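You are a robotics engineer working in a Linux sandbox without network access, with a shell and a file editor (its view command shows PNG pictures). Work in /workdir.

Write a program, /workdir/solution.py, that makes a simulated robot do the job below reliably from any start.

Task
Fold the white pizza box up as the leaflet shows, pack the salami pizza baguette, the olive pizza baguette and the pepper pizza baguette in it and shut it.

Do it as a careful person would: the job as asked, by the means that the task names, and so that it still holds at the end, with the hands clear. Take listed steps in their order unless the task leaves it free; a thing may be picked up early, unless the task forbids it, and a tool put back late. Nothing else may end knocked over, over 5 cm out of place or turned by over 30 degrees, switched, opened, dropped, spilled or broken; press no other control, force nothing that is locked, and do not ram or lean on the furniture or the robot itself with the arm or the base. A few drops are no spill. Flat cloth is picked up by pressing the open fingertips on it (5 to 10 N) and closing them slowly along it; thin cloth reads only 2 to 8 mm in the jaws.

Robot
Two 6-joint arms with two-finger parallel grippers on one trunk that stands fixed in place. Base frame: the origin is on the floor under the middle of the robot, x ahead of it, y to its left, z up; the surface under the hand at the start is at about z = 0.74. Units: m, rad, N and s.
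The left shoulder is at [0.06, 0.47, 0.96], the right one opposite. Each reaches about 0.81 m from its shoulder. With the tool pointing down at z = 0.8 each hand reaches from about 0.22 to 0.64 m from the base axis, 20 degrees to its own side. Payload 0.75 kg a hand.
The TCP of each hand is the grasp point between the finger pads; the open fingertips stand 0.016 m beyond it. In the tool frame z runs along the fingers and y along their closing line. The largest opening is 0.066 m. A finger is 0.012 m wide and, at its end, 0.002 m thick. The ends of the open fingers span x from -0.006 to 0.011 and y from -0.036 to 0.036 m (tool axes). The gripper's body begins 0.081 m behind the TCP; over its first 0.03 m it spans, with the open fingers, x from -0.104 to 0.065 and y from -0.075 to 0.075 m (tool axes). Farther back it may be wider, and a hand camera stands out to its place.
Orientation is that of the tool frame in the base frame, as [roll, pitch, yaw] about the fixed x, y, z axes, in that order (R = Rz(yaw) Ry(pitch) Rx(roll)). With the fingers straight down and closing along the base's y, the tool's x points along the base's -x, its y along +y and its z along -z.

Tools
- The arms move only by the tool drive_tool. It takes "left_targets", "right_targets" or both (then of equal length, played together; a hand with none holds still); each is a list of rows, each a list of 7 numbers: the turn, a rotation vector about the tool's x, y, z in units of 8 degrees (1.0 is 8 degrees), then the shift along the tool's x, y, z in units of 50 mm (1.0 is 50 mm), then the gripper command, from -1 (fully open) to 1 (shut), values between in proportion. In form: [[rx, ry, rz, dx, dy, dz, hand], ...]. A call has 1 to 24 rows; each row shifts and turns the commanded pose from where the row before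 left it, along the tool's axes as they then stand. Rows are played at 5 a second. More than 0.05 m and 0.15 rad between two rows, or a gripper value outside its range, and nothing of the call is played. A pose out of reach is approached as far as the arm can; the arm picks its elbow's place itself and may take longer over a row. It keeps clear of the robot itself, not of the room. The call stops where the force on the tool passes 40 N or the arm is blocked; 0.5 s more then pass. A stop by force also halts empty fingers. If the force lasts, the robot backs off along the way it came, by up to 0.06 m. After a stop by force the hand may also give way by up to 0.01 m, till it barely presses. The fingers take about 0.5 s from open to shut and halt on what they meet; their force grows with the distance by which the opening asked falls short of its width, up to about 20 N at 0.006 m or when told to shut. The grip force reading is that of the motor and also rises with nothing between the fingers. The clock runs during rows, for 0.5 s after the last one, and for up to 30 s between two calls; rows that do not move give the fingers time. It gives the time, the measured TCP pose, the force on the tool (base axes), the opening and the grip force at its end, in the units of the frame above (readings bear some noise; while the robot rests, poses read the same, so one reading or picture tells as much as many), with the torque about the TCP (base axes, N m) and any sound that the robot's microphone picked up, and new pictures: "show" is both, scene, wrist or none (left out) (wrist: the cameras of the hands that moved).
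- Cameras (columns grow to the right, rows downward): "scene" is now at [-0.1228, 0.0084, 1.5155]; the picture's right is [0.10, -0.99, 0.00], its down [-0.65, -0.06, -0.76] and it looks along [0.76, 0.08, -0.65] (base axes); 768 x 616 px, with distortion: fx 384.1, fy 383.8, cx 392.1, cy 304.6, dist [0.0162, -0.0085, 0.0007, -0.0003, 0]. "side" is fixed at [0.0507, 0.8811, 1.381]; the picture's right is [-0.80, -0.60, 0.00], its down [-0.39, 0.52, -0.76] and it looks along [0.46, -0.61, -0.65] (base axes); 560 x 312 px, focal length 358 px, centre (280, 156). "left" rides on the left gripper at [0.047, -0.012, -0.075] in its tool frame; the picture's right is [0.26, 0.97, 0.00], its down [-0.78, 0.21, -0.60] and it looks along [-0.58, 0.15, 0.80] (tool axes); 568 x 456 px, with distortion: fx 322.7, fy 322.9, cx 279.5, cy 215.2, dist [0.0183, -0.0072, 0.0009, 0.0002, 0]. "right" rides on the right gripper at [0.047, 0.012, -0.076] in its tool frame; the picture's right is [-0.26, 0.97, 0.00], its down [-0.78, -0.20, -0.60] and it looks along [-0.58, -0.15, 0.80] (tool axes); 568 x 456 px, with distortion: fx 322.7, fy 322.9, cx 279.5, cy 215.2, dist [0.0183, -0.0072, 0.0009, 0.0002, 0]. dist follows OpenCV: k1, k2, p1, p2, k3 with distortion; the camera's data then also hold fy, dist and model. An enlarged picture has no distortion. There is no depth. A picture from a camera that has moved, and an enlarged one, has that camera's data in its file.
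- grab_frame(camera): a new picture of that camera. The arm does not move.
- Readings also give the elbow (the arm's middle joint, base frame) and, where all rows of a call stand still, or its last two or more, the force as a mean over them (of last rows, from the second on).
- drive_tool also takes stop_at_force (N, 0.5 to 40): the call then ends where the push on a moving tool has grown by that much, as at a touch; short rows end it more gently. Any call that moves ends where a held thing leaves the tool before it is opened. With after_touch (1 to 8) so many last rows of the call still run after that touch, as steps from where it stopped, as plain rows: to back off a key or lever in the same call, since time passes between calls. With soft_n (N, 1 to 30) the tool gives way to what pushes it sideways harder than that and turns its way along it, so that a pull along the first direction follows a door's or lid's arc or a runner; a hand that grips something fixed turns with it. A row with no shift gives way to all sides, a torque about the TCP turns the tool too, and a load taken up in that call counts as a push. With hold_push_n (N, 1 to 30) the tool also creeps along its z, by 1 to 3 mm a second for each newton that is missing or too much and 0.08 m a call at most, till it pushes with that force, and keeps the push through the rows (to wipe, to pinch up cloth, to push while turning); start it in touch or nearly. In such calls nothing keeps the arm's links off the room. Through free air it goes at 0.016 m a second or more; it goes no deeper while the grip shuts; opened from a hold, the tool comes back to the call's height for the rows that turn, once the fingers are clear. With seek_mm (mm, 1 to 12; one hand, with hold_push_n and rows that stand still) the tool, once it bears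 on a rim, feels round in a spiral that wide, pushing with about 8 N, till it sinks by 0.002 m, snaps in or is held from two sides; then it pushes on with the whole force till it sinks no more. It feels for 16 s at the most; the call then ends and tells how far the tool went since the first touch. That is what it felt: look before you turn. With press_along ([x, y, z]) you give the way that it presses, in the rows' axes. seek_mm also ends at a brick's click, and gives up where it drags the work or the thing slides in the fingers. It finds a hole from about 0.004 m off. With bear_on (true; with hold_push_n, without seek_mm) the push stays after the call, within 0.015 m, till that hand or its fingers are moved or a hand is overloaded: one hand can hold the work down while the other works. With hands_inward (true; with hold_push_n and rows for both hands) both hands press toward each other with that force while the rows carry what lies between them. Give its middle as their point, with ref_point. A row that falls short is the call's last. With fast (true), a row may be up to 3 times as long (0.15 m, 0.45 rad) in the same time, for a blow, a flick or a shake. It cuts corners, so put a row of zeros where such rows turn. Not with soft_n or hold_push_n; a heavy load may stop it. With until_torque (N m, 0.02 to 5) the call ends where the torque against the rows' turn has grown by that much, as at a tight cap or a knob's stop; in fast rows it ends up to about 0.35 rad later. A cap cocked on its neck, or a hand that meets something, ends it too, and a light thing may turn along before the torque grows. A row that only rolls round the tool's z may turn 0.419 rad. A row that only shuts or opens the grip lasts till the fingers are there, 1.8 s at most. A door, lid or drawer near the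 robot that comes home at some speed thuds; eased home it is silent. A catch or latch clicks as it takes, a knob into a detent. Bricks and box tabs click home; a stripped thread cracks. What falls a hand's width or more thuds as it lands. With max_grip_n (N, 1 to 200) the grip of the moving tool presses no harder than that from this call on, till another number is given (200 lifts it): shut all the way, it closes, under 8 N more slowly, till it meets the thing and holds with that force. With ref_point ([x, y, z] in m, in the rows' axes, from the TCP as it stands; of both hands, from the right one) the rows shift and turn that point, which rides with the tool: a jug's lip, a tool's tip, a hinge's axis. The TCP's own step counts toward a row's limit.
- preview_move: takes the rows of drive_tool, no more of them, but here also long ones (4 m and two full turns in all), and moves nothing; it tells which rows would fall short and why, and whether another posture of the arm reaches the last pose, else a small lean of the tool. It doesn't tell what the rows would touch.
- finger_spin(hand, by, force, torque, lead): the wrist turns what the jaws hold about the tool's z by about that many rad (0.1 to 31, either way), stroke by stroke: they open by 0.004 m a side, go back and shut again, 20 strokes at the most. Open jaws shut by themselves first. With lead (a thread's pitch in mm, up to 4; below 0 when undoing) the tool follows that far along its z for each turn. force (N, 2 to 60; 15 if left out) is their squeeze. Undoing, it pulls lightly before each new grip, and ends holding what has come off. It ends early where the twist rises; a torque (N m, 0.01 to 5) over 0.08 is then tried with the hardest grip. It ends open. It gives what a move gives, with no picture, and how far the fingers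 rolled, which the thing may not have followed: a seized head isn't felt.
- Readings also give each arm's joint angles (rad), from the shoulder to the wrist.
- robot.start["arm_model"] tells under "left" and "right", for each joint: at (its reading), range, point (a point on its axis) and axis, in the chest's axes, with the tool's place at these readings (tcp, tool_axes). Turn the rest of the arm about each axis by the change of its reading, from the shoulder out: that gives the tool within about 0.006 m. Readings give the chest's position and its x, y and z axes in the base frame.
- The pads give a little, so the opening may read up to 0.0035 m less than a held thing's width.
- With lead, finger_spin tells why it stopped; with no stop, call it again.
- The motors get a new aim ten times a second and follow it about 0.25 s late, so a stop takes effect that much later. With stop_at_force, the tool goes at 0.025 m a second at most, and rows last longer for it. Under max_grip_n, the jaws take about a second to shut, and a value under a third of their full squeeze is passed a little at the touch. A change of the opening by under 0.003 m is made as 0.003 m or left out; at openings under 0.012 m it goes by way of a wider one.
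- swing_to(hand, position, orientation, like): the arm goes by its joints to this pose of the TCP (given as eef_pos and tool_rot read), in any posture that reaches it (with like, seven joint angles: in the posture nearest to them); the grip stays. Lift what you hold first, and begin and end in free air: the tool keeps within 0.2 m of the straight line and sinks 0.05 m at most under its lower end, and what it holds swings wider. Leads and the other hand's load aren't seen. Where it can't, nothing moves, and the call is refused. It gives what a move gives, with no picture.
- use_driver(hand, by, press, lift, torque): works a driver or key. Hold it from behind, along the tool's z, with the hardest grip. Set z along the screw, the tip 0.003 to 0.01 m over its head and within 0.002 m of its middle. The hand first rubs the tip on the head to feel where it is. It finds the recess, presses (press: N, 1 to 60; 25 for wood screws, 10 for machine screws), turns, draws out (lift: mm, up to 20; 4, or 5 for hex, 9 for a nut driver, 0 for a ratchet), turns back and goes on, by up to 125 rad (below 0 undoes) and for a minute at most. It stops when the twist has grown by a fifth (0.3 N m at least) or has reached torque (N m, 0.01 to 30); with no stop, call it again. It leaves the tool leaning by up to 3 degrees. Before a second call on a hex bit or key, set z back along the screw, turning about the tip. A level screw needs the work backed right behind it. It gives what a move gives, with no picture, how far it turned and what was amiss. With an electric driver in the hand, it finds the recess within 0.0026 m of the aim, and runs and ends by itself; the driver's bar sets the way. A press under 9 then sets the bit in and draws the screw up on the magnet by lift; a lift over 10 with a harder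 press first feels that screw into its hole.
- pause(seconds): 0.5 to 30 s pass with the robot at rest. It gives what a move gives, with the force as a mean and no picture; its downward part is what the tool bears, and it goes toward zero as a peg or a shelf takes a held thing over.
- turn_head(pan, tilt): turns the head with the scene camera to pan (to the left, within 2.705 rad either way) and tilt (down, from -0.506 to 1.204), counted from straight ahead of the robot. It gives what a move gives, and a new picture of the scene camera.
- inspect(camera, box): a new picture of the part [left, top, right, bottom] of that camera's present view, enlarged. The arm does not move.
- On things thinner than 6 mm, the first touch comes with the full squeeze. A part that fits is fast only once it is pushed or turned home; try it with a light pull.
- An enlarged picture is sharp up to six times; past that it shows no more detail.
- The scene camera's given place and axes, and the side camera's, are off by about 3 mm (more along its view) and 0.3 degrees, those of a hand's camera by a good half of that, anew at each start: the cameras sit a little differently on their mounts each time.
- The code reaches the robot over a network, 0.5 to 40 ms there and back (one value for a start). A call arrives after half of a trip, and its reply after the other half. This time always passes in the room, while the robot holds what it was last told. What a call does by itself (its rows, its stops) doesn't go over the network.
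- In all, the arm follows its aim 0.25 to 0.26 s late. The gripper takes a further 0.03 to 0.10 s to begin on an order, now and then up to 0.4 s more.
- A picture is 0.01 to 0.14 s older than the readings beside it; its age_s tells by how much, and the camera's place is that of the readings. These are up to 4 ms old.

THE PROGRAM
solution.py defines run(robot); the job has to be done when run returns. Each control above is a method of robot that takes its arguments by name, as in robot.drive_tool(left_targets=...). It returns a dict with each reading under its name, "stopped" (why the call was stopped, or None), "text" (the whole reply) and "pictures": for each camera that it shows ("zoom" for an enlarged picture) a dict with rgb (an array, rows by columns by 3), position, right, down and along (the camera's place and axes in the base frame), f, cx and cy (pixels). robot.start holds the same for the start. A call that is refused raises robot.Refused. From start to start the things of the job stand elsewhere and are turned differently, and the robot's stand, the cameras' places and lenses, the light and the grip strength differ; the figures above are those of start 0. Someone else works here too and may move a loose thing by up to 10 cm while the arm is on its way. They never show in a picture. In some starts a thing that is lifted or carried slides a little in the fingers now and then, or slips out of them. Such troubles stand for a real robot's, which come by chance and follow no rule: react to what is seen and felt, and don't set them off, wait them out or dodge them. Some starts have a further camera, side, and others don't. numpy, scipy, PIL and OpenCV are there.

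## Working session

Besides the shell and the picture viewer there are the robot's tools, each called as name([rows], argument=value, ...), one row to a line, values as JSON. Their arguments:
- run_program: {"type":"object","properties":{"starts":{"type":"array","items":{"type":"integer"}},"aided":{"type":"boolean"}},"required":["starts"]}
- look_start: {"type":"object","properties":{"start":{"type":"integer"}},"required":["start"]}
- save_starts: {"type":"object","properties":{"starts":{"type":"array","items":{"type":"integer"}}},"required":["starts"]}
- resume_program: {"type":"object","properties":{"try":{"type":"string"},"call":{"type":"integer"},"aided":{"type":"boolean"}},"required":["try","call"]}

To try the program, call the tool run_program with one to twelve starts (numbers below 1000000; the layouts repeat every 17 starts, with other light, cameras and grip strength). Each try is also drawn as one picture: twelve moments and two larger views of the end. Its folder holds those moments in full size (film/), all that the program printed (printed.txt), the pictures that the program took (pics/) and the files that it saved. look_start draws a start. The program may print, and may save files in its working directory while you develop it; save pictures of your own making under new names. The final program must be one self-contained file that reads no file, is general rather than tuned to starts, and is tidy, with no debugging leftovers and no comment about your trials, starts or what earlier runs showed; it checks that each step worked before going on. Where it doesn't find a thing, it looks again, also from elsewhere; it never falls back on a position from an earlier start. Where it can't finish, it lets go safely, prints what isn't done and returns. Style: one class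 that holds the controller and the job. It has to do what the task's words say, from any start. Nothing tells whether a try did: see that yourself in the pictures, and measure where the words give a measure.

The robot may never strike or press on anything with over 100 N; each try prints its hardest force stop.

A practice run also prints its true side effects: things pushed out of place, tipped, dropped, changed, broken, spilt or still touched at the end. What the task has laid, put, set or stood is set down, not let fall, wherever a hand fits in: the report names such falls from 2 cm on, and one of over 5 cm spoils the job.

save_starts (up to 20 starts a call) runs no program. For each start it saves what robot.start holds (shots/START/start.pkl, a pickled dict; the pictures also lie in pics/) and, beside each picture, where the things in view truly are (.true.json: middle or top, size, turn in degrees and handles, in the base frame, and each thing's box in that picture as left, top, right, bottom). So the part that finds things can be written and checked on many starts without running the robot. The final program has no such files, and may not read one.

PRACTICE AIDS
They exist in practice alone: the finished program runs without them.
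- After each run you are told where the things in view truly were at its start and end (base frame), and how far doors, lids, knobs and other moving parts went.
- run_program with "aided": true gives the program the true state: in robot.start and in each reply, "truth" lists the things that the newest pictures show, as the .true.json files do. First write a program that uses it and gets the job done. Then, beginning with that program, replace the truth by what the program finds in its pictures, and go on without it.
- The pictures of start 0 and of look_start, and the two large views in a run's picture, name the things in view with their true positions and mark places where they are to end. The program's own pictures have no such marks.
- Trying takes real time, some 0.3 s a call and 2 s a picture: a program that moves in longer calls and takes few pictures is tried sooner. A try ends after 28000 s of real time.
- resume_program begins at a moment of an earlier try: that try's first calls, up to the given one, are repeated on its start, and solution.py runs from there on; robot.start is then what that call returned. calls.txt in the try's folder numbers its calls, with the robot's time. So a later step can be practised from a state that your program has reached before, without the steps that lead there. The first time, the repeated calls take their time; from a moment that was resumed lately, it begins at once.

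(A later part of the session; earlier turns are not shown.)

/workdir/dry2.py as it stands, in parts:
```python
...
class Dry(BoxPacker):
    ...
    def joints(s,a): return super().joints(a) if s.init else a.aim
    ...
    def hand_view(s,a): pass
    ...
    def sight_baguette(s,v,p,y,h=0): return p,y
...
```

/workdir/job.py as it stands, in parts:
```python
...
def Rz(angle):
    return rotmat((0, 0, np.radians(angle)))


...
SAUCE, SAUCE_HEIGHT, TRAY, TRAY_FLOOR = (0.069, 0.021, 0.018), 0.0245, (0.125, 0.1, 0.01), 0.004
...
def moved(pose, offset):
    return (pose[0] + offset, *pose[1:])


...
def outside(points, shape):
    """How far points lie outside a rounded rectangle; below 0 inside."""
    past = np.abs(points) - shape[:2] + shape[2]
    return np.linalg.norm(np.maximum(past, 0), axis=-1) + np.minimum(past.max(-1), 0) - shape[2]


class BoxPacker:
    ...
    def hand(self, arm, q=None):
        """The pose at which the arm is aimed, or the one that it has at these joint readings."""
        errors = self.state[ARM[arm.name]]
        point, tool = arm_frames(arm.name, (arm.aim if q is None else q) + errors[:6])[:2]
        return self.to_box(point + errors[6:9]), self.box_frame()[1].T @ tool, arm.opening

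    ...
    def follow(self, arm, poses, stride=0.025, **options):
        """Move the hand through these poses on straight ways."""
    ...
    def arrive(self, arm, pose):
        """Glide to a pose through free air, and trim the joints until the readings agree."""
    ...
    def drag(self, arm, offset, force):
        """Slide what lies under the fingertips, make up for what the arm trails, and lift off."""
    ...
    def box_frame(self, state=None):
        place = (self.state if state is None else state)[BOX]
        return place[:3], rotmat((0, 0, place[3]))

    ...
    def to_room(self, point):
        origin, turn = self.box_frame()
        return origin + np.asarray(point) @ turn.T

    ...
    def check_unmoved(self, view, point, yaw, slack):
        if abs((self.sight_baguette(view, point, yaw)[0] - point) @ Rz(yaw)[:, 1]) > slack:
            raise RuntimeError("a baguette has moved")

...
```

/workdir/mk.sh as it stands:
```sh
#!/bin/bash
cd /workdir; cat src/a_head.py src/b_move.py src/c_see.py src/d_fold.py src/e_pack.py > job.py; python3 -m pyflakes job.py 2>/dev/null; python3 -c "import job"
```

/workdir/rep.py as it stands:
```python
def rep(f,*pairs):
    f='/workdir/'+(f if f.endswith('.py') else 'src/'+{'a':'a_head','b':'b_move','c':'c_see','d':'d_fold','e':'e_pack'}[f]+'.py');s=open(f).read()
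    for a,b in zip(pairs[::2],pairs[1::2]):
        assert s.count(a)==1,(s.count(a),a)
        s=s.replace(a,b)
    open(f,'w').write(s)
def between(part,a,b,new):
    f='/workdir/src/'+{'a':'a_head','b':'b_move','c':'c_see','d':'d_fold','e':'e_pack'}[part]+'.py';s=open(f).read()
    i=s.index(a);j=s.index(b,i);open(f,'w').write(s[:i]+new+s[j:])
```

```bash
cd /workdir && python3 - <<'E'
from rep import rep
rep('e','''        strips = middle + np.outer(np.arange(0, -0.08, -0.002), Rz(yaw)[:, 0])
        room = np.min([np.full(len(strips), 0.04)]
                      + [outside(((strips - point) @ Rz(turn))[:, :2], SAUCE) for point, turn in food], 0)
''','''        strips = middle + np.outer(np.arange(0, -0.08, -0.001), Rz(yaw)[:, 0])
        tips = strips + np.outer((-0.032, 0.032), Rz(yaw)[:, 1])[:, None]
        room = np.min([np.full(len(strips), 0.04)]
                      + [outside(((tips - point) @ Rz(turn))[..., :2], SAUCE).min(0) for point, turn in food], 0)
''')
rep('e','''        for point, yaw in food:
            if outside(((self.to_room(pose[0]) - point) @ Rz(yaw))[:2], SAUCE) < 0.03:
                self.check_unmoved(view, point, yaw, 0.012)
        self.arrive(arm, moved(pose, (0, 0, 0.02)))
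        self.follow(arm, [pose], stride=0.006)
        self.drag(arm, shift, 9)
''','''        offsets = [self.side_offset(view, point, yaw, 0.012) for point, yaw in food
                   if outside(((self.to_room(pose[0]) - point) @ Rz(yaw))[:2], SAUCE) < 0.03]
        if offsets:
            pose = moved(pose, np.mean(offsets, 0) @ self.box_frame()[1])
        self.arrive(arm, moved(pose, (0, 0, 0.02)))
        self.follow(arm, [pose], stride=0.006)
        if self.height_above(arm, pose) > 0.0055:
            raise RuntimeError("a finger has landed on a baguette")
        self.drag(arm, shift, 9)
''')
rep('e','''    def check_unmoved(self, view, point, yaw, slack):
        if abs((self.sight_baguette(view, point, yaw)[0] - point) @ Rz(yaw)[:, 1]) > slack:
            raise RuntimeError("a baguette has moved")
''','''    def side_offset(self, view, point, yaw, slack):
        """How far to its side a hand's camera sees a baguette. More than the slack is a miss."""
        offset = (self.sight_baguette(view, point, yaw)[0] - point) @ Rz(yaw)[:, 1]
        if abs(offset) > slack:
            raise RuntimeError("a baguette has moved")
        return offset * Rz(yaw)[:, 1]

    def height_above(self, arm, pose):
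        return self.hand(arm, self.joints(arm))[0][2] - pose[0][2]
''')
rep('e','''        above = self.hand(arm, self.joints(arm))[0][2] - pose[0][2]
        if above''','''        above = self.height_above(arm, pose)
        if above''')
rep('e','self.check_unmoved(self.hand_view(arm), point, yaw, 0.006)','self.side_offset(self.hand_view(arm), point, yaw, 0.006)')
E
./mk.sh; grep -n check_unmoved *.py | grep -v ctx | head; awk 'length>119' job.py | wc -l; python3 dry2.py 2>&1 | grep "^L" | cut -c1-200; sed -n 20,75p dry2.py | cut -c1-200
```

```text
solution.py:1430:                self.check_unmoved(view, point, yaw, 0.012)
solution.py:1467:    def check_unmoved(self, view, point, yaw, slack):
solution.py:1487:            self.check_unmoved(self.hand_view(arm), point, yaw, 0.006)
0
L0 rows 3490 [432. 232.] [432. 190.] [442. 127.] [442. 170.] [427. 266.] tray r [-117.  140.] l0 l0 l26 tray r [ 117. -140.] [442. 170.] [477. 170.] 
L1 rows 3274 [402. 297.] [402. 207.] [410. 192.] [410. 192.] [378. 231.] tray r [-26.  40.] l0 l10 l26 tray r [ 26. -40.] [418. 192.] 
L2 rows 3319 [402. 244.] [402. 190.] [410. 139.] [410. 170.] [378. 218.] tray r [-86.  80.] l26 l10 l0 tray r [ 86. -80.] [418. 170.] 
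L3 rows 3366 [402. 200.] [402. 190.] [410.  65.] [410. 170.] [378.  94.] tray r [-135.   30.] l26 r18 r26 tray r [135. -30.] [418. 140.] 
L4 rows 3357 [402. 224.] [402. 190.] [410. 119.] [410. 170.] [378. 228.] tray r [-95. 110.] l0 l10 l26 tray r [  95. -110.] [418. 170.] 
L5 rows 3390 [402. 210.] [402. 190.] [410. 105.] [410. 170.] [378. 244.] tray r [-129.  140.] l0 l10 l26 tray r [ 129. -140.] [418. 170.] 
L6 rows 3414 [402. 217.] [402. 190.] [410. 112.] [410. 170.] [378. 201.] tray r [-118.   90.] l0 l10 l26 tray r [118. -90.] [418. 170.] 
L7 rows 3413 [425. 284.] [425. 194.] [435. 179.] [435. 179.] [420. 268.] tray r [-102.   90.] l0 l0 l26 tray r [102. -90.] [435. 179.] [470. 179.] 
L8 rows 3414 [402. 206.] [402. 190.] [410. 101.] [410. 170.] [378. 210.] tray r [-98. 110.] l0 l10 l26 tray r [  98. -110.] [418. 170.] 
L9 rows 3368 [402. 220.] [402. 190.] [410. 115.] [410. 170.] [378. 194.] tray r [-84.  80.] l26 l10 l0 tray r [ 84. -80.] [418. 170.] 
L10 rows 3228 [402. 334.] [402. 244.] [410. 229.] [410. 229.] [378. 258.] tray r [-31.  30.] l26 l10 l0 tray r [ 31. -30.] [418. 229.] 
L11 rows 3348 [402. 211.] [402. 190.] [410. 106.] [410. 170.] [378. 215.] tray r [-105.  110.] l26 l10 l0 tray r [ 105. -110.] [418. 170.] 
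L12 rows 3293 [402.  95.] [375.  95.] [410. -70.] [410. 170.] [378. -71.] r0 r0 r0 [418.   5.] 
L13 rows 3370 [430. 272.] [430. 190.] [440. 167.] [440. 170.] [425. 246.] tray r [-69.  80.] l0 l10 l26 tray r [ 69. -80.] [475. 170.] 
L14 rows 3170 [402. 178.] [402. 178.] [410.  13.] [410. 170.] [378.  12.] r18 r0 r26 [418.  88.] 
L15 rows 3355 [402. 265.] [402. 190.] [410. 160.] [410. 170.] [378. 249.] tray r [-127.   90.] l0 l10 l26 tray r [127. -90.] [418. 170.] 
L16 rows 3254 [402. 200.] [402. 190.] [410.  57.] [410. 170.] [378.  56.] tray r [-16.   0.] r26 r10 r26 [418. 132.] 
        k=('/'.join(st[-2:] if st[-1] in('travel','carry') else st[-1:]),k)
        if v<limit: s.worst[k]=min(s.worst.get(k,9e9),v)
    def joints(s,a): return super().joints(a) if s.init else a.aim
    def call(s,*a,**k): return {}
    def regain(s,a): a.adrift=False
    def width(s,a): return 0.05 if getattr(s,'jam',0) and a is s.left and 0.02<a.opening<0.055 else 0.047 if a.opening==0 and getattr(s,'loaded',0) else (0.002 if a.pinched else 0) if a.opening==0 els
    def check_pinch(s,a): a.pinched=True
    def raise_side(s,side):
        s.jam=s.angle(side+' side')<24 or (side=='far' and s.angle('far side')<9);super().raise_side(side)
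    def roll_wall(s,*a): super().roll_wall(*a);s.jam=False
    def let_go(s,a,*x,**k): a.pinched=False;super().let_go(a,*x,**k)
    def play(s,arms,courses,**k):
        s.heard='click click'
        for n,ts in enumerate(zip(*courses)):
            s.rows+=1
            for a,(q,w) in zip(arms,ts):
                j=np.degrees(np.abs(q-a.aim)).max();s.note(a.name[0]+' jump',-j,-22)
                a.aim=q;a.opening=w
                m=np.degrees(np.minimum(q-JOINT_RANGE[0],JOINT_RANGE[1]-q));m[2]-=14;m[4]-=4*(q[4]<1);s.note('%s q%d'%(a.name[0],m.argmin()),m.min(),2.5)
            if n%2 and n<len(courses[0])-1: continue
            B=[s.body(a,a.aim,a.opening) for a in s.arms]
            s.note('hands',cKDTree(B[0]).query(B[1],distance_upper_bound=.03)[0].min()*1000,20)
            for a in arms: s.note(a.name[0]+' room',s.room_gap(B[a is s.right][2*len(FINGER):])*1000,10)
        return True
    def look(s,arm=None): s.unseen.clear()
    def find_box(s): pass
    def zoom_on(s,*a): pass
    def hand_view(s,a): pass
    def measure_table(s,v):
        s.edge=EDGE.get(s.i,.293);s.find_food();s.free=s.free[0],max(s.free[0]+0.70,s.card_points()[:,1].max()+0.015)
    def find_food(s):
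        s.tray=list(s.tray0);s.free=s.tray[0][1]+np.abs(Rz(s.tray[1])[1,:2])@TRAY[:2],s.free[1]
        return dict(s.food)
    def sight_leaning(s,*a): return None
    def sight_baguette(s,v,p,y,h=0): return p,y
    def is_packed(s,k): return k in s.placed
    def drag_tray(s,shift):
        def dr(arm,shift,f):
            s.food={k:(p+shift*s.on_tray(p),y) for k,(p,y) in s.food.items()};s.tray0[0]=s.tray0[0]+shift
            s.notes.append('tray %s %s'%(arm.name[0],shift[:2]*1000));BoxPacker.drag(s,arm,shift,f)
        s.drag=dr;super().drag_tray(shift);del s.drag
    def grasp_baguette(s,a,p,y,pitch): s.loaded=1;s.notes.append('%s%d'%(a.name[0],pitch));super().grasp_baguette(a,p,y,pitch)
    def pack(s,kind): super().pack(kind);s.loaded=0;s.food[kind]=(s.to_room((SLOTS[kind],0,0)),90)
    def carry(s,place,*a,**k): s.notes.append('%s'%(np.array(place)*1000));super().carry(place,*a,**k)
    def travel(s,a,q,w,**k):
        try: super().travel(a,q,w,**k)
        except RuntimeError:
            s.notes.append('\n   from %s gap %.0f to %s gap %.0f room %.0f'%(np.degrees(a.aim),s.gaps(a,[(a.aim,w)])[0]*1000,np.degrees(q),s.gaps(a,[(q,w)])[0]*1000,s.room_gap(s.body(a,q,w))*1000));ra
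    def back_off(s): raise SystemError(traceback.format_exc().split('\n')[-12:])
def one(i):
    s=Dry(i);err=''
    try: s.run()
    except SystemError as e: err='FAIL '+' < '.join(l.split(' in ')[-1] for l in e.args[0] if ' in ' in l)
    return 'L%d rows %d %s %s\n   %s'%(i,s.rows,' '.join(s.notes),err,'; '.join('%s %s %.0f'%(*k,v) for k,v in s.worst.items()))
if __name__=='__main__':
    from multiprocessing import Pool
```

```bash
cd /workdir && cp job.py solution.py && cp job.py job_ctx19b.py && rm -rf src_ctx19b && cp -r src src_ctx19b && echo '{"until":15,"oracle":false,"misses":6,"film":[]}' > dev_plain.json
```

```text
(no output)
```

run_program(starts=[187,188,189,190,191,192,193,194,195,196,197,198])

```text
start 187: the program ran to its end; ended at 1602 s after 640 calls; force stops 1, the hardest at 40 N; side effects: none; picture: runs/088_start187/film.png
truly, at the start (base frame, m): white pizza box middle [0.511, 0.233, 0.741], turned 8.0 degrees; salami pizza baguette middle [0.472, -0.099, 0.754], turned -87.0 degrees; white pizza box inside top [0.51, 0.234, 0.743], turned 8.0 degrees; olive pizza baguette middle [0.552, -0.1, 0.754], turned -89.0 degrees; pepper pizza baguette middle [0.633, -0.101, 0.754], turned -91.0 degrees; white pizza box left side middle [0.381, 0.215, 0.741], turned to 0.0 degrees (shut 90.0, open 0.0); white pizza box left back ear middle [0.363, 0.344, 0.741], turned to 0.0 degrees (shut 90.0, open 0.0); white pizza box left front ear middle [0.399, 0.084, 0.741], turned to -0.0 degrees (shut 90.0, open 0.0); white pizza box back wall middle [0.493, 0.363, 0.741], turned to -0.0 degrees (shut 90.0, open 0.0); baking tray middle [0.552, -0.1, 0.746], turned -89.0 degrees; white pizza box left lid wing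 middle [0.355, 0.474, 0.741], turned to 0.0 degrees (shut 90.0, open 0.0); white pizza box front wall middle [0.529, 0.103, 0.741], turned to -0.0 degrees (shut 90.0, open 0.0); white pizza box inner wall middle [0.536, 0.048, 0.741], turned to 0.0 degrees (shut 90.0, open 0.0); white pizza box wall top middle [0.532, 0.075, 0.741], turned to -0.0 degrees (shut 90.0, open 0.0); white pizza box lid middle [0.475, 0.488, 0.741], turned to 0.0 degrees (shut 90.0, open 0.0); blue t-shirt middle [0.54, -0.395, 0.779], its own corners (two of the hem, then the upper outer ends) [[0.459, -0.39, 0.746], [0.535, -0.372, 0.745], [0.557, -0.493, 0.745], [0.479, -0.322, 0.747]], the middle of its top edge [0.632, -0.448, 0.746], 17% lying open
truly, at the end (base frame, m): white pizza box middle [0.471, 0.169, 0.741], turned -3.0 degrees; salami pizza baguette middle [0.531, 0.161, 0.753], turned -101.0 degrees; white pizza box inside top [0.471, 0.171, 0.743], turned -3.0 degrees; olive pizza baguette middle [0.406, 0.164, 0.753], turned -87.0 degrees; pepper pizza baguette middle [0.469, 0.17, 0.753], turned -93.0 degrees; blue t-shirt middle [0.54, -0.395, 0.779], its own corners (two of the hem, then the upper outer ends) [[0.459, -0.39, 0.746], [0.535, -0.372, 0.745], [0.557, -0.493, 0.745], [0.479, -0.322, 0.747]], the middle of its top edge [0.632, -0.448, 0.746], 17% lying open; white tub middle [0.531, -0.405, 0.777], turned -90.0 degrees; green shorts middle [0.526, 0.868, 0.777], its own corners (two of the hem, then the upper outer ends) [[0.474, 0.877, 0.745], [0.479, 0.759, 0.745], [0.588, 0.745, 0.747], [0.614, 0.894, 0.747]], the middle of its top edge [0.543, 0.79, 0.745], 18% lying open
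truly, parts that move: white pizza box left side turns from 90 (shut) to 0 (open) degrees: 0 at the start, 0 to 141.3 on the way, 89.4 at the end; white pizza box left back ear turns from 90 (shut) to 0 (open) degrees: 0 at the start, -11.7 to 150.1 on the way, 89.9 at the end; white pizza box left front ear turns from 90 (shut) to 0 (open) degrees: -0 at the start, -11.4 to 148.1 on the way, 89.6 at the end; white pizza box back wall turns from 90 (shut) to 0 (open) degrees: -0 at the start, -0.9 to 90.5 on the way, 90.4 at the end; white pizza box left lid wing turns from 90 (shut) to 0 (open) degrees: 0 at the start, -0.7 to 144.2 on the way, 87.9 at the end; white pizza box front wall turns from 90 (shut) to 0 (open) degrees: -0 at the start, -0.2 to 90.6 on the way, 89.4 at the end; white pizza box inner wall turns from 90 (shut) to 0 (open) degrees: 0 at the start, 0 to 110.1 on the way, 89.1 at the end; white pizza box wall top turns from 90 (shut) to 0 (open) degrees: -0 at the start, -0.2 to 97.4 on the way, 90 at the end
The box is folded, packed and shut.

start 188: the program ran to its end; ended at 1537 s after 611 calls; force stops 0; side effects: none; picture: runs/088_start188/film.png
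truly, at the start (base frame, m): white pizza box middle [0.499, 0.318, 0.741], turned 11.0 degrees; salami pizza baguette middle [0.351, -0.031, 0.754], turned -88.0 degrees; white pizza box inside top [0.499, 0.32, 0.743], turned 11.0 degrees; olive pizza baguette middle [0.431, -0.033, 0.754], turned -90.0 degrees; pepper pizza baguette middle [0.511, -0.035, 0.754], turned -92.0 degrees; white pizza box left side middle [0.37, 0.294, 0.741], turned to 0.0 degrees (shut 90.0, open 0.0); white pizza box back wall middle [0.474, 0.447, 0.741], turned to -0.0 degrees (shut 90.0, open 0.0); white pizza box left back ear middle [0.346, 0.422, 0.741], turned to 0.0 degrees (shut 90.0, open 0.0); white pizza box front wall middle [0.524, 0.189, 0.741], turned to -0.0 degrees (shut 90.0, open 0.0); white pizza box left front ear middle [0.396, 0.164, 0.741], turned to -0.0 degrees (shut 90.0, open 0.0); white pizza box right side middle [0.628, 0.343, 0.741], turned to 0.0 degrees (shut 90.0, open 0.0); baking tray middle [0.431, -0.033, 0.746], turned -90.0 degrees; white pizza box wall top middle [0.529, 0.162, 0.741], turned to -0.0 degrees (shut 90.0, open 0.0); white pizza box right back ear middle [0.603, 0.472, 0.741], turned to 0.0 degrees (shut 90.0, open 0.0); white pizza box inner wall middle [0.535, 0.135, 0.741], turned to 0.0 degrees (shut 90.0, open 0.0); white pizza box lid middle [0.451, 0.571, 0.741], turned to 0.0 degrees (shut 90.0, open 0.0)
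truly, at the end (base frame, m): white pizza box middle [0.421, 0.205, 0.741], turned -3.0 degrees; salami pizza baguette middle [0.482, 0.201, 0.753], turned -96.0 degrees; white pizza box inside top [0.421, 0.207, 0.743], turned -3.0 degrees; olive pizza baguette middle [0.358, 0.206, 0.753], turned -88.0 degrees; pepper pizza baguette middle [0.419, 0.209, 0.753], turned -93.0 degrees; white pizza box left back ear middle [0.348, 0.312, 0.766], turned to 91.8 degrees (shut 90.0, open 0.0); white pizza box back wall middle [0.427, 0.312, 0.766], turned to 90.5 degrees (shut 90.0, open 0.0)
truly, parts that move: white pizza box left side turns from 90 (shut) to 0 (open) degrees: 0 at the start, 0 to 141.7 on the way, 89.4 at the end; white pizza box back wall turns from 90 (shut) to 0 (open) degrees: -0 at the start, -0.8 to 90.6 on the way, 90.5 at the end; white pizza box left back ear turns from 90 (shut) to 0 (open) degrees: 0 at the start, -12.5 to 150.7 on the way, 91.8 at the end; white pizza box front wall turns from 90 (shut) to 0 (open) degrees: -0 at the start, -0.2 to 90.6 on the way, 89.4 at the end; white pizza box left front ear turns from 90 (shut) to 0 (open) degrees: -0 at the start, -12.2 to 147.2 on the way, 89.6 at the end; white pizza box right side turns from 90 (shut) to 0 (open) degrees: 0 at the start, 0 to 143.7 on the way, 89.4 at the end; white pizza box wall top turns from 90 (shut) to 0 (open) degrees: -0 at the start, -0.2 to 97.5 on the way, 85.9 at the end; white pizza box right back ear turns from 90 (shut) to 0 (open) degrees: 0 at the start, -18.2 to 150.5 on the way, 91.8 at the end
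The box is folded, packed and shut.

start 189: the program ran to its end; ended at 1638 s after 671 calls; force stops 0; side effects: none; picture: runs/088_start189/film.png
truly, at the start (base frame, m): white pizza box middle [0.461, 0.281, 0.741], turned -3.0 degrees; salami pizza baguette middle [0.536, -0.107, 0.754], turned 87.0 degrees; white pizza box inside top [0.461, 0.283, 0.743], turned -3.0 degrees; olive pizza baguette middle [0.456, -0.097, 0.754], turned 85.0 degrees; pepper pizza baguette middle [0.377, -0.086, 0.754], turned 83.0 degrees; white pizza box left side middle [0.33, 0.287, 0.741], turned to 0.0 degrees (shut 90.0, open 0.0); white pizza box left back ear middle [0.336, 0.418, 0.741], turned to 0.0 degrees (shut 90.0, open 0.0); white pizza box back wall middle [0.467, 0.412, 0.741], turned to 0.0 degrees (shut 90.0, open 0.0); white pizza box left front ear middle [0.324, 0.155, 0.741], turned to -0.0 degrees (shut 90.0, open 0.0); white pizza box front wall middle [0.455, 0.15, 0.741], turned to -0.0 degrees (shut 90.0, open 0.0); white pizza box wall top middle [0.454, 0.122, 0.741], turned to -0.0 degrees (shut 90.0, open 0.0); baking tray middle [0.456, -0.097, 0.746], turned 85.0 degrees; white pizza box right side middle [0.592, 0.275, 0.741], turned to 0.0 degrees (shut 90.0, open 0.0); white pizza box inner wall middle [0.453, 0.095, 0.741], turned to 0.0 degrees (shut 90.0, open 0.0); white pizza box right back ear middle [0.598, 0.406, 0.741], turned to 0.0 degrees (shut 90.0, open 0.0); white pizza box left lid wing middle [0.351, 0.547, 0.741], turned to 0.0 degrees (shut 90.0, open 0.0)
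truly, at the end (base frame, m): white pizza box middle [0.415, 0.172, 0.741], turned 0.0 degrees; salami pizza baguette middle [0.473, 0.175, 0.753], turned 90.0 degrees; white pizza box inside top [0.415, 0.174, 0.743], turned 0.0 degrees; olive pizza baguette middle [0.348, 0.168, 0.753], turned 89.0 degrees; pepper pizza baguette middle [0.413, 0.171, 0.753], turned 89.0 degrees; blue t-shirt middle [0.49, -0.395, 0.779], its own corners (two of the hem, then the upper outer ends) [[0.409, -0.39, 0.746], [0.485, -0.372, 0.745], [0.506, -0.493, 0.745], [0.429, -0.322, 0.747]], the middle of its top edge [0.582, -0.448, 0.746], 17% lying open; white tub middle [0.481, -0.405, 0.777], turned -90.0 degrees; green shorts middle [0.477, 0.867, 0.777], its own corners (two of the hem, then the upper outer ends) [[0.425, 0.876, 0.745], [0.43, 0.759, 0.745], [0.538, 0.744, 0.747], [0.565, 0.894, 0.747]], the middle of its top edge [0.493, 0.789, 0.745], 18% lying open; red tub middle [0.476, 0.858, 0.777], turned -90.0 degrees; white pizza box left back ear middle [0.336, 0.275, 0.766], turned to 90.0 degrees (shut 90.0, open 0.0)
truly, parts that move: white pizza box left side turns from 90 (shut) to 0 (open) degrees: 0 at the start, 0 to 141.8 on the way, 89.5 at the end; white pizza box left back ear turns from 90 (shut) to 0 (open) degrees: 0 at the start, -12.6 to 150.4 on the way, 90 at the end; white pizza box back wall turns from 90 (shut) to 0 (open) degrees: 0 at the start, -0.6 to 90.5 on the way, 90.5 at the end; white pizza box left front ear turns from 90 (shut) to 0 (open) degrees: -0 at the start, -12.3 to 148.2 on the way, 89.6 at the end; white pizza box front wall turns from 90 (shut) to 0 (open) degrees: -0 at the start, -0.2 to 90.6 on the way, 89.4 at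 the end; white pizza box wall top turns from 90 (shut) to 0 (open) degrees: -0 at the start, -0.2 to 97 on the way, 92.1 at the end; white pizza box right side turns from 90 (shut) to 0 (open) degrees: 0 at the start, 0 to 143.4 on the way, 89.5 at the end; white pizza box inner wall turns from 90 (shut) to 0 (open) degrees: 0 at the start, 0 to 110.2 on the way, 87 at the end
Trying to pack the salami baguette: the salami baguette is out of reach.
The box is folded, packed and shut.

start 190: the program ran to its end; ended at 1641 s after 656 calls; force stops 0; side effects: none; picture: runs/088_start190/film.png
truly, at the start (base frame, m): white pizza box middle [0.459, 0.186, 0.741], turned -13.0 degrees; salami pizza baguette middle [0.436, -0.161, 0.754], turned -95.0 degrees; white pizza box inside top [0.459, 0.187, 0.743], turned -13.0 degrees; olive pizza baguette middle [0.515, -0.174, 0.754], turned -97.0 degrees; pepper pizza baguette middle [0.594, -0.187, 0.754], turned -99.0 degrees; white pizza box left front ear middle [0.302, 0.085, 0.741], turned to -0.0 degrees (shut 90.0, open 0.0); white pizza box front wall middle [0.43, 0.058, 0.741], turned to -0.0 degrees (shut 90.0, open 0.0); white pizza box left side middle [0.331, 0.214, 0.741], turned to 0.0 degrees (shut 90.0, open 0.0); white pizza box wall top middle [0.424, 0.03, 0.741], turned to -0.0 degrees (shut 90.0, open 0.0); white pizza box inner wall middle [0.418, 0.004, 0.741], turned to 0.0 degrees (shut 90.0, open 0.0); white pizza box right front ear middle [0.558, 0.028, 0.741], turned to -0.0 degrees (shut 90.0, open 0.0); white pizza box left back ear middle [0.36, 0.342, 0.741], turned to 0.0 degrees (shut 90.0, open 0.0); white pizza box right side middle [0.587,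 0.157, 0.741], turned to 0.0 degrees (shut 90.0, open 0.0); white pizza box back wall middle [0.488, 0.314, 0.741], turned to -0.0 degrees (shut 90.0, open 0.0); baking tray middle [0.515, -0.174, 0.746], turned -97.0 degrees; white pizza box right back ear middle [0.615, 0.285, 0.741], turned to 0.0 degrees (shut 90.0, open 0.0)
truly, at the end (base frame, m): white pizza box middle [0.423, 0.149, 0.741], turned -1.0 degrees; salami pizza baguette middle [0.488, 0.151, 0.753], turned -83.0 degrees; white pizza box inside top [0.423, 0.151, 0.743], turned -1.0 degrees; olive pizza baguette middle [0.366, 0.151, 0.753], turned -94.0 degrees; pepper pizza baguette middle [0.424, 0.149, 0.753], turned -92.0 degrees; blue t-shirt middle [0.49, -0.445, 0.779], its own corners (two of the hem, then the upper outer ends) [[0.409, -0.44, 0.746], [0.485, -0.422, 0.745], [0.506, -0.543, 0.745], [0.429, -0.372, 0.747]], the middle of its top edge [0.582, -0.498, 0.746], 17% lying open; white tub middle [0.481, -0.455, 0.777], turned -90.0 degrees; green shorts middle [0.477, 0.817, 0.777], its own corners (two of the hem, then the upper outer ends) [[0.425, 0.826, 0.745], [0.43, 0.709, 0.745], [0.538, 0.694, 0.747], [0.565, 0.844, 0.747]], the middle of its top edge [0.493, 0.739, 0.745], 18% lying open; red tub middle [0.476, 0.808, 0.777], turned -90.0 degrees
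truly, parts that move: white pizza box left front ear turns from 90 (shut) to 0 (open) degrees: -0 at the start, -12.8 to 146.8 on the way, 89.6 at the end; white pizza box front wall turns from 90 (shut) to 0 (open) degrees: -0 at the start, -0.7 to 90.6 on the way, 89.4 at the end; white pizza box left side turns from 90 (shut) to 0 (open) degrees: 0 at the start, 0 to 142 on the way, 89.5 at the end; white pizza box wall top turns from 90 (shut) to 0 (open) degrees: -0 at the start, -0.2 to 97.2 on the way, 91.8 at the end; white pizza box inner wall turns from 90 (shut) to 0 (open) degrees: 0 at the start, 0 to 109.6 on the way, 87.3 at the end; white pizza box right front ear turns from 90 (shut) to 0 (open) degrees: -0 at the start, -18.4 to 127.9 on the way, 89.6 at the end; white pizza box left back ear turns from 90 (shut) to 0 (open) degrees: 0 at the start, -13.1 to 149.9 on the way, 90 at the end; white pizza box right side turns from 90 (shut) to 0 (open) degrees: 0 at the start, 0 to 143.9 on the way, 89.5 at the end
The box is folded, packed and shut.

start 191: the program ran to its end; ended at 1879 s after 741 calls; force stops 0; side effects: none; picture: runs/088_start191/film.png
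truly, at the start (base frame, m): white pizza box middle [0.505, 0.224, 0.741], turned -8.0 degrees; salami pizza baguette middle [0.416, -0.107, 0.754], turned -87.0 degrees; white pizza box inside top [0.505, 0.225, 0.743], turned -8.0 degrees; olive pizza baguette middle [0.496, -0.108, 0.754], turned -89.0 degrees; pepper pizza baguette middle [0.576, -0.11, 0.754], turned -91.0 degrees; white pizza box left side middle [0.375, 0.243, 0.741], turned to 0.0 degrees (shut 90.0, open 0.0); baking tray middle [0.496, -0.108, 0.746], turned -89.0 degrees; white pizza box left front ear middle [0.356, 0.112, 0.741], turned to -0.0 degrees (shut 90.0, open 0.0); white pizza box left back ear middle [0.394, 0.372, 0.741], turned to 0.0 degrees (shut 90.0, open 0.0); white pizza box inner wall middle [0.477, 0.039, 0.741], turned to 0.0 degrees (shut 90.0, open 0.0); white pizza box front wall middle [0.485, 0.094, 0.741], turned to -0.0 degrees (shut 90.0, open 0.0); white pizza box wall top middle [0.481, 0.066, 0.741], turned to -0.0 degrees (shut 90.0, open 0.0); white pizza box back wall middle [0.524, 0.354, 0.741], turned to -0.0 degrees (shut 90.0, open 0.0); blue t-shirt middle [0.49, -0.395, 0.779], its own corners (two of the hem, then the upper outer ends) [[0.409, -0.39, 0.746], [0.485, -0.372, 0.745], [0.506, -0.493, 0.745], [0.429, -0.322, 0.747]], the middle of its top edge [0.582, -0.448, 0.746], 17% lying open; white tub middle [0.481, -0.405, 0.777], turned -90.0 degrees; white pizza box right side middle [0.634, 0.204, 0.741], turned to 0.0 degrees (shut 90.0, open 0.0)
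truly, at the end (base frame, m): white pizza box middle [0.415, 0.174, 0.741], turned -1.0 degrees; salami pizza baguette middle [0.474, 0.169, 0.753], turned -96.0 degrees; white pizza box inside top [0.415, 0.175, 0.743], turned -1.0 degrees; olive pizza baguette middle [0.349, 0.172, 0.753], turned -82.0 degrees; pepper pizza baguette middle [0.413, 0.173, 0.753], turned -90.0 degrees; blue t-shirt middle [0.49, -0.395, 0.779], its own corners (two of the hem, then the upper outer ends) [[0.409, -0.39, 0.746], [0.485, -0.372, 0.745], [0.506, -0.493, 0.745], [0.429, -0.322, 0.747]], the middle of its top edge [0.582, -0.448, 0.746], 17% lying open; white tub middle [0.481, -0.405, 0.777], turned -90.0 degrees; green shorts middle [0.477, 0.867, 0.777], its own corners (two of the hem, then the upper outer ends) [[0.425, 0.876, 0.745], [0.43, 0.759, 0.745], [0.538, 0.744, 0.747], [0.565, 0.894, 0.747]], the middle of its top edge [0.493, 0.789, 0.745], 18% lying open; red tub middle [0.476, 0.858, 0.777], turned -90.0 degrees; white pizza box left back ear middle [0.337, 0.278, 0.766], turned to 90.3 degrees (shut 90.0, open 0.0); white pizza box back wall middle [0.417, 0.28, 0.766], turned to 90.5 degrees (shut 90.0, open 0.0)
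truly, parts that move: white pizza box left side turns from 90 (shut) to 0 (open) degrees: 0 at the start, 0 to 141.1 on the way, 89.2 at the end; white pizza box left front ear turns from 90 (shut) to 0 (open) degrees: -0 at the start, -11 to 146 on the way, 89.6 at the end; white pizza box left back ear turns from 90 (shut) to 0 (open) degrees: 0 at the start, -11.3 to 150.5 on the way, 90.3 at the end; white pizza box inner wall turns from 90 (shut) to 0 (open) degrees: 0 at the start, 0 to 109.4 on the way, 89 at the end; white pizza box front wall turns from 90 (shut) to 0 (open) degrees: -0 at the start, -0.4 to 90.6 on the way, 89.4 at the end; white pizza box wall top turns from 90 (shut) to 0 (open) degrees: -0 at the start, -0.2 to 97.2 on the way, 90.2 at the end; white pizza box back wall turns from 90 (shut) to 0 (open) degrees: -0 at the start, -0.2 to 90.5 on the way, 90.5 at the end; white pizza box right side turns from 90 (shut) to 0 (open) degrees: 0 at the start, 0 to 142.7 on the way, 89.2 at the end
Trying to lock the front wall: the arm was stopped: stopped in row 2 (left hand): the held thing left the tool; the commanded pose is now the measured one.
The box is folded, packed and shut.

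start 192: the program ran to its end; ended at 1602 s after 638 calls; force stops 0; side effects: none; picture: runs/088_start192/film.png
truly, at the start (base frame, m): white pizza box middle [0.474, 0.236, 0.741], turned -10.0 degrees; salami pizza baguette middle [0.466, -0.117, 0.754], turned -88.0 degrees; white pizza box inside top [0.475, 0.238, 0.743], turned -10.0 degrees; olive pizza baguette middle [0.546, -0.12, 0.754], turned -90.0 degrees; pepper pizza baguette middle [0.626, -0.123, 0.754], turned -92.0 degrees; white pizza box left side middle [0.345, 0.259, 0.741], turned to 0.0 degrees (shut 90.0, open 0.0); white pizza box front wall middle [0.452, 0.107, 0.741], turned to -0.0 degrees (shut 90.0, open 0.0); white pizza box left front ear middle [0.322, 0.128, 0.741], turned to -0.0 degrees (shut 90.0, open 0.0); white pizza box wall top middle [0.447, 0.079, 0.741], turned to -0.0 degrees (shut 90.0, open 0.0); white pizza box inner wall middle [0.442, 0.052, 0.741], turned to 0.0 degrees (shut 90.0, open 0.0); white pizza box back wall middle [0.497, 0.365, 0.741], turned to -0.0 degrees (shut 90.0, open 0.0); white pizza box left back ear middle [0.368, 0.387, 0.741], turned to 0.0 degrees (shut 90.0, open 0.0); white pizza box right side middle [0.604, 0.213, 0.741], turned to 0.0 degrees (shut 90.0, open 0.0); white pizza box right front ear middle [0.58, 0.083, 0.741], turned to -0.0 degrees (shut 90.0, open 0.0); baking tray middle [0.546, -0.12, 0.746], turned -90.0 degrees; white pizza box right back ear middle [0.626, 0.342, 0.741], turned to 0.0 degrees (shut 90.0, open 0.0)
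truly, at the end (base frame, m): white pizza box middle [0.418, 0.176, 0.741], turned -1.0 degrees; salami pizza baguette middle [0.477, 0.164, 0.753], turned -95.0 degrees; white pizza box inside top [0.418, 0.178, 0.743], turned -1.0 degrees; olive pizza baguette middle [0.354, 0.169, 0.753], turned -85.0 degrees; pepper pizza baguette middle [0.416, 0.172, 0.753], turned -90.0 degrees; blue t-shirt middle [0.49, -0.395, 0.779], its own corners (two of the hem, then the upper outer ends) [[0.409, -0.39, 0.746], [0.485, -0.372, 0.745], [0.506, -0.493, 0.745], [0.429, -0.322, 0.747]], the middle of its top edge [0.582, -0.448, 0.746], 17% lying open; white tub middle [0.481, -0.405, 0.777], turned -90.0 degrees; green shorts middle [0.477, 0.867, 0.777], its own corners (two of the hem, then the upper outer ends) [[0.425, 0.876, 0.745], [0.43, 0.759, 0.745], [0.538, 0.744, 0.747], [0.565, 0.894, 0.747]], the middle of its top edge [0.493, 0.789, 0.745], 18% lying open; red tub middle [0.476, 0.858, 0.777], turned -90.0 degrees; white pizza box left back ear middle [0.34, 0.28, 0.766], turned to 92.0 degrees (shut 90.0, open 0.0)
truly, parts that move: white pizza box left side turns from 90 (shut) to 0 (open) degrees: 0 at the start, 0 to 141.3 on the way, 89.3 at the end; white pizza box front wall turns from 90 (shut) to 0 (open) degrees: -0 at the start, -0.4 to 90.7 on the way, 89.4 at the end; white pizza box left front ear turns from 90 (shut) to 0 (open) degrees: -0 at the start, -11.3 to 140.7 on the way, 89.6 at the end; white pizza box wall top turns from 90 (shut) to 0 (open) degrees: -0 at the start, -0.1 to 97.3 on the way, 90.6 at the end; white pizza box inner wall turns from 90 (shut) to 0 (open) degrees: 0 at the start, 0 to 110.1 on the way, 88.5 at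 the end; white pizza box back wall turns from 90 (shut) to 0 (open) degrees: -0 at the start, -0.5 to 90.6 on the way, 90.5 at the end; white pizza box left back ear turns from 90 (shut) to 0 (open) degrees: 0 at the start, -11.6 to 150.3 on the way, 92 at the end; white pizza box right side turns from 90 (shut) to 0 (open) degrees: 0 at the start, 0 to 143.4 on the way, 89.3 at the end
The box is folded, packed and shut.

start 193: the program ran to its end; ended at 1719 s after 694 calls; force stops 0; side effects: none; picture: runs/088_start193/film.png
truly, at the start (base frame, m): white pizza box middle [0.462, 0.227, 0.741], turned 19.0 degrees; salami pizza baguette middle [0.414, -0.111, 0.754], turned -88.0 degrees; white pizza box inside top [0.462, 0.228, 0.743], turned 19.0 degrees; olive pizza baguette middle [0.494, -0.113, 0.754], turned -90.0 degrees; pepper pizza baguette middle [0.574, -0.116, 0.754], turned -92.0 degrees; white pizza box left side middle [0.338, 0.185, 0.741], turned to 0.0 degrees (shut 90.0, open 0.0); white pizza box left front ear middle [0.38, 0.059, 0.741], turned to 0.0 degrees (shut 90.0, open 0.0); white pizza box left back ear middle [0.297, 0.309, 0.741], turned to 0.0 degrees (shut 90.0, open 0.0); white pizza box front wall middle [0.504, 0.102, 0.741], turned to -0.0 degrees (shut 90.0, open 0.0); white pizza box back wall middle [0.421, 0.351, 0.741], turned to -0.0 degrees (shut 90.0, open 0.0); white pizza box wall top middle [0.513, 0.076, 0.741], turned to -0.0 degrees (shut 90.0, open 0.0); white pizza box inner wall middle [0.521, 0.05, 0.741], turned to 0.0 degrees (shut 90.0, open 0.0); white pizza box right side middle [0.587, 0.268, 0.741], turned to 0.0 degrees (shut 90.0, open 0.0); baking tray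 middle [0.494, -0.113, 0.746], turned -90.0 degrees; white pizza box right front ear middle [0.629, 0.143, 0.741], turned to -0.0 degrees (shut 90.0, open 0.0); white pizza box left lid wing middle [0.264, 0.435, 0.741], turned to 0.0 degrees (shut 90.0, open 0.0)
truly, at the end (base frame, m): white pizza box middle [0.421, 0.171, 0.741], turned -2.0 degrees; salami pizza baguette middle [0.484, 0.166, 0.753], turned -95.0 degrees; white pizza box inside top [0.421, 0.172, 0.743], turned -2.0 degrees; olive pizza baguette middle [0.358, 0.168, 0.753], turned -84.0 degrees; pepper pizza baguette middle [0.418, 0.173, 0.753], turned -91.0 degrees; blue t-shirt middle [0.49, -0.395, 0.779], its own corners (two of the hem, then the upper outer ends) [[0.409, -0.39, 0.746], [0.485, -0.372, 0.745], [0.506, -0.493, 0.745], [0.429, -0.322, 0.747]], the middle of its top edge [0.582, -0.448, 0.746], 17% lying open; white tub middle [0.481, -0.405, 0.777], turned -90.0 degrees; green shorts middle [0.477, 0.867, 0.777], its own corners (two of the hem, then the upper outer ends) [[0.425, 0.876, 0.745], [0.43, 0.759, 0.745], [0.538, 0.744, 0.747], [0.565, 0.894, 0.747]], the middle of its top edge [0.493, 0.789, 0.745], 18% lying open; red tub middle [0.476, 0.858, 0.777], turned -90.0 degrees; white pizza box left back ear middle [0.345, 0.276, 0.766], turned to 89.9 degrees (shut 90.0, open 0.0)
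truly, parts that move: white pizza box left side turns from 90 (shut) to 0 (open) degrees: 0 at the start, 0 to 142.1 on the way, 89.5 at the end; white pizza box left front ear turns from 90 (shut) to 0 (open) degrees: 0 at the start, -13.1 to 150.8 on the way, 89.6 at the end; white pizza box left back ear turns from 90 (shut) to 0 (open) degrees: 0 at the start, -13.4 to 150.2 on the way, 89.9 at the end; white pizza box front wall turns from 90 (shut) to 0 (open) degrees: -0 at the start, -0.3 to 90.6 on the way, 89.4 at the end; white pizza box back wall turns from 90 (shut) to 0 (open) degrees: -0 at the start, -0.3 to 90.5 on the way, 90.2 at the end; white pizza box wall top turns from 90 (shut) to 0 (open) degrees: -0 at the start, -0.1 to 97.3 on the way, 87 at the end; white pizza box inner wall turns from 90 (shut) to 0 (open) degrees: 0 at the start, 0 to 109.7 on the way, 92.2 at the end; white pizza box right side turns from 90 (shut) to 0 (open) degrees: 0 at the start, 0 to 143.8 on the way, 89.5 at the end
The box is folded, packed and shut.

start 194: the program ran to its end; ended at 1578 s after 633 calls; force stops 0; side effects: none; picture: runs/088_start194/film.png
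truly, at the start (base frame, m): white pizza box middle [0.522, 0.278, 0.741], turned -16.0 degrees; salami pizza baguette middle [0.427, -0.048, 0.754], turned -94.0 degrees; white pizza box inside top [0.522, 0.279, 0.743], turned -16.0 degrees; olive pizza baguette middle [0.507, -0.059, 0.754], turned -96.0 degrees; pepper pizza baguette middle [0.586, -0.07, 0.754], turned -98.0 degrees; white pizza box left front ear middle [0.36, 0.186, 0.741], turned to -0.0 degrees (shut 90.0, open 0.0); white pizza box front wall middle [0.486, 0.151, 0.741], turned to -0.0 degrees (shut 90.0, open 0.0); white pizza box left side middle [0.396, 0.313, 0.741], turned to 0.0 degrees (shut 90.0, open 0.0); white pizza box wall top middle [0.479, 0.125, 0.741], turned to -0.0 degrees (shut 90.0, open 0.0); white pizza box inner wall middle [0.471, 0.098, 0.741], turned to 0.0 degrees (shut 90.0, open 0.0); baking tray middle [0.507, -0.059, 0.746], turned -96.0 degrees; white pizza box right front ear middle [0.612, 0.115, 0.741], turned to -0.0 degrees (shut 90.0, open 0.0); white pizza box left back ear middle [0.431, 0.439, 0.741], turned to 0.0 degrees (shut 90.0, open 0.0); blue t-shirt middle [0.54, -0.345, 0.779], its own corners (two of the hem, then the upper outer ends) [[0.459, -0.34, 0.746], [0.535, -0.322, 0.745], [0.556, -0.443, 0.745], [0.479, -0.272, 0.747]], the middle of its top edge [0.632, -0.398, 0.746], 17% lying open; white pizza box right side middle [0.648, 0.242, 0.741], turned to 0.0 degrees (shut 90.0, open 0.0); white pizza box back wall middle [0.558, 0.404, 0.741], turned to -0.0 degrees (shut 90.0, open 0.0)
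truly, at the end (base frame, m): white pizza box middle [0.466, 0.194, 0.741], turned 1.0 degrees; salami pizza baguette middle [0.529, 0.19, 0.753], turned -94.0 degrees; white pizza box inside top [0.466, 0.196, 0.743], turned 1.0 degrees; olive pizza baguette middle [0.404, 0.186, 0.753], turned -82.0 degrees; pepper pizza baguette middle [0.466, 0.192, 0.753], turned -89.0 degrees; white pizza box left back ear middle [0.385, 0.296, 0.766], turned to 91.5 degrees (shut 90.0, open 0.0); blue t-shirt middle [0.54, -0.345, 0.779], its own corners (two of the hem, then the upper outer ends) [[0.459, -0.34, 0.746], [0.535, -0.322, 0.745], [0.556, -0.443, 0.745], [0.479, -0.272, 0.747]], the middle of its top edge [0.632, -0.398, 0.746], 17% lying open
truly, parts that move: white pizza box left front ear turns from 90 (shut) to 0 (open) degrees: -0 at the start, -8.6 to 151.2 on the way, 89.6 at the end; white pizza box front wall turns from 90 (shut) to 0 (open) degrees: -0 at the start, -0.9 to 90.6 on the way, 89.4 at the end; white pizza box left side turns from 90 (shut) to 0 (open) degrees: 0 at the start, 0 to 140 on the way, 89.4 at the end; white pizza box wall top turns from 90 (shut) to 0 (open) degrees: -0 at the start, -0.1 to 97.3 on the way, 89.2 at the end; white pizza box inner wall turns from 90 (shut) to 0 (open) degrees: 0 at the start, 0 to 109.6 on the way, 90 at the end; white pizza box right front ear turns from 90 (shut) to 0 (open) degrees: -0 at the start, -14.2 to 142.7 on the way, 89.6 at the end; white pizza box left back ear turns from 90 (shut) to 0 (open) degrees: 0 at the start, -9 to 149.8 on the way, 91.5 at the end; white pizza box right side turns from 90 (shut) to 0 (open) degrees: 0 at the start, 0 to 142.6 on the way, 89.4 at the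 end
The box is folded, packed and shut.

start 195: the program ran to its end; ended at 1703 s after 685 calls; force stops 0; side effects: none; picture: runs/088_start195/film.png
truly, at the start (base frame, m): white pizza box middle [0.473, 0.233, 0.741], turned 12.0 degrees; salami pizza baguette middle [0.404, -0.127, 0.754], turned -86.0 degrees; white pizza box inside top [0.472, 0.235, 0.743], turned 12.0 degrees; olive pizza baguette middle [0.484, -0.128, 0.754], turned -88.0 degrees; pepper pizza baguette middle [0.564, -0.129, 0.754], turned -90.0 degrees; white pizza box left side middle [0.345, 0.206, 0.741], turned to 0.0 degrees (shut 90.0, open 0.0); white pizza box left back ear middle [0.317, 0.334, 0.741], turned to 0.0 degrees (shut 90.0, open 0.0); baking tray middle [0.484, -0.128, 0.746], turned -88.0 degrees; white pizza box left front ear middle [0.372, 0.076, 0.741], turned to -0.0 degrees (shut 90.0, open 0.0); white pizza box back wall middle [0.445, 0.362, 0.741], turned to -0.0 degrees (shut 90.0, open 0.0); white pizza box front wall middle [0.5, 0.105, 0.741], turned to -0.0 degrees (shut 90.0, open 0.0); white pizza box wall top middle [0.506, 0.078, 0.741], turned to -0.0 degrees (shut 90.0, open 0.0); white pizza box left lid wing middle [0.3, 0.463, 0.741], turned to 0.0 degrees (shut 90.0, open 0.0); white pizza box inner wall middle [0.512, 0.051, 0.741], turned to 0.0 degrees (shut 90.0, open 0.0); white pizza box lid middle [0.419, 0.485, 0.741], turned to 0.0 degrees (shut 90.0, open 0.0); white pizza box right side middle [0.601, 0.261, 0.741], turned to 0.0 degrees (shut 90.0, open 0.0)
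truly, at the end (base frame, m): white pizza box middle [0.42, 0.171, 0.741], turned -1.0 degrees; salami pizza baguette middle [0.481, 0.167, 0.753], turned -95.0 degrees; white pizza box inside top [0.42, 0.172, 0.743], turned -1.0 degrees; olive pizza baguette middle [0.356, 0.172, 0.753], turned -85.0 degrees; pepper pizza baguette middle [0.417, 0.178, 0.753], turned -90.0 degrees; blue t-shirt middle [0.49, -0.395, 0.779], its own corners (two of the hem, then the upper outer ends) [[0.409, -0.39, 0.746], [0.485, -0.372, 0.745], [0.506, -0.493, 0.745], [0.429, -0.322, 0.747]], the middle of its top edge [0.582, -0.448, 0.746], 17% lying open; white tub middle [0.481, -0.405, 0.777], turned -90.0 degrees; green shorts middle [0.477, 0.867, 0.777], its own corners (two of the hem, then the upper outer ends) [[0.425, 0.876, 0.745], [0.43, 0.759, 0.745], [0.538, 0.744, 0.747], [0.565, 0.894, 0.747]], the middle of its top edge [0.493, 0.789, 0.745], 18% lying open; red tub middle [0.476, 0.858, 0.777], turned -90.0 degrees; white pizza box left back ear middle [0.343, 0.276, 0.766], turned to 90.0 degrees (shut 90.0, open 0.0)
truly, parts that move: white pizza box left side turns from 90 (shut) to 0 (open) degrees: 0 at the start, 0 to 141.1 on the way, 89.4 at the end; white pizza box left back ear turns from 90 (shut) to 0 (open) degrees: 0 at the start, -11.2 to 150.2 on the way, 90 at the end; white pizza box left front ear turns from 90 (shut) to 0 (open) degrees: -0 at the start, -10.9 to 147 on the way, 89.6 at the end; white pizza box back wall turns from 90 (shut) to 0 (open) degrees: -0 at the start, -0.8 to 90.5 on the way, 90.4 at the end; white pizza box front wall turns from 90 (shut) to 0 (open) degrees: -0 at the start, -1.8 to 90.6 on the way, 89.4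 at the end; white pizza box wall top turns from 90 (shut) to 0 (open) degrees: -0 at the start, -0.8 to 97.5 on the way, 90.9 at the end; white pizza box left lid wing turns from 90 (shut) to 0 (open) degrees: 0 at the start, 0 to 146 on the way, 87.8 at the end; white pizza box inner wall turns from 90 (shut) to 0 (open) degrees: 0 at the start, -0.6 to 112 on the way, 88.3 at the end
The box is folded, packed and shut.

start 196: the program ran to its end; ended at 1545 s after 612 calls; force stops 0; side effects: none; picture: runs/088_start196/film.png
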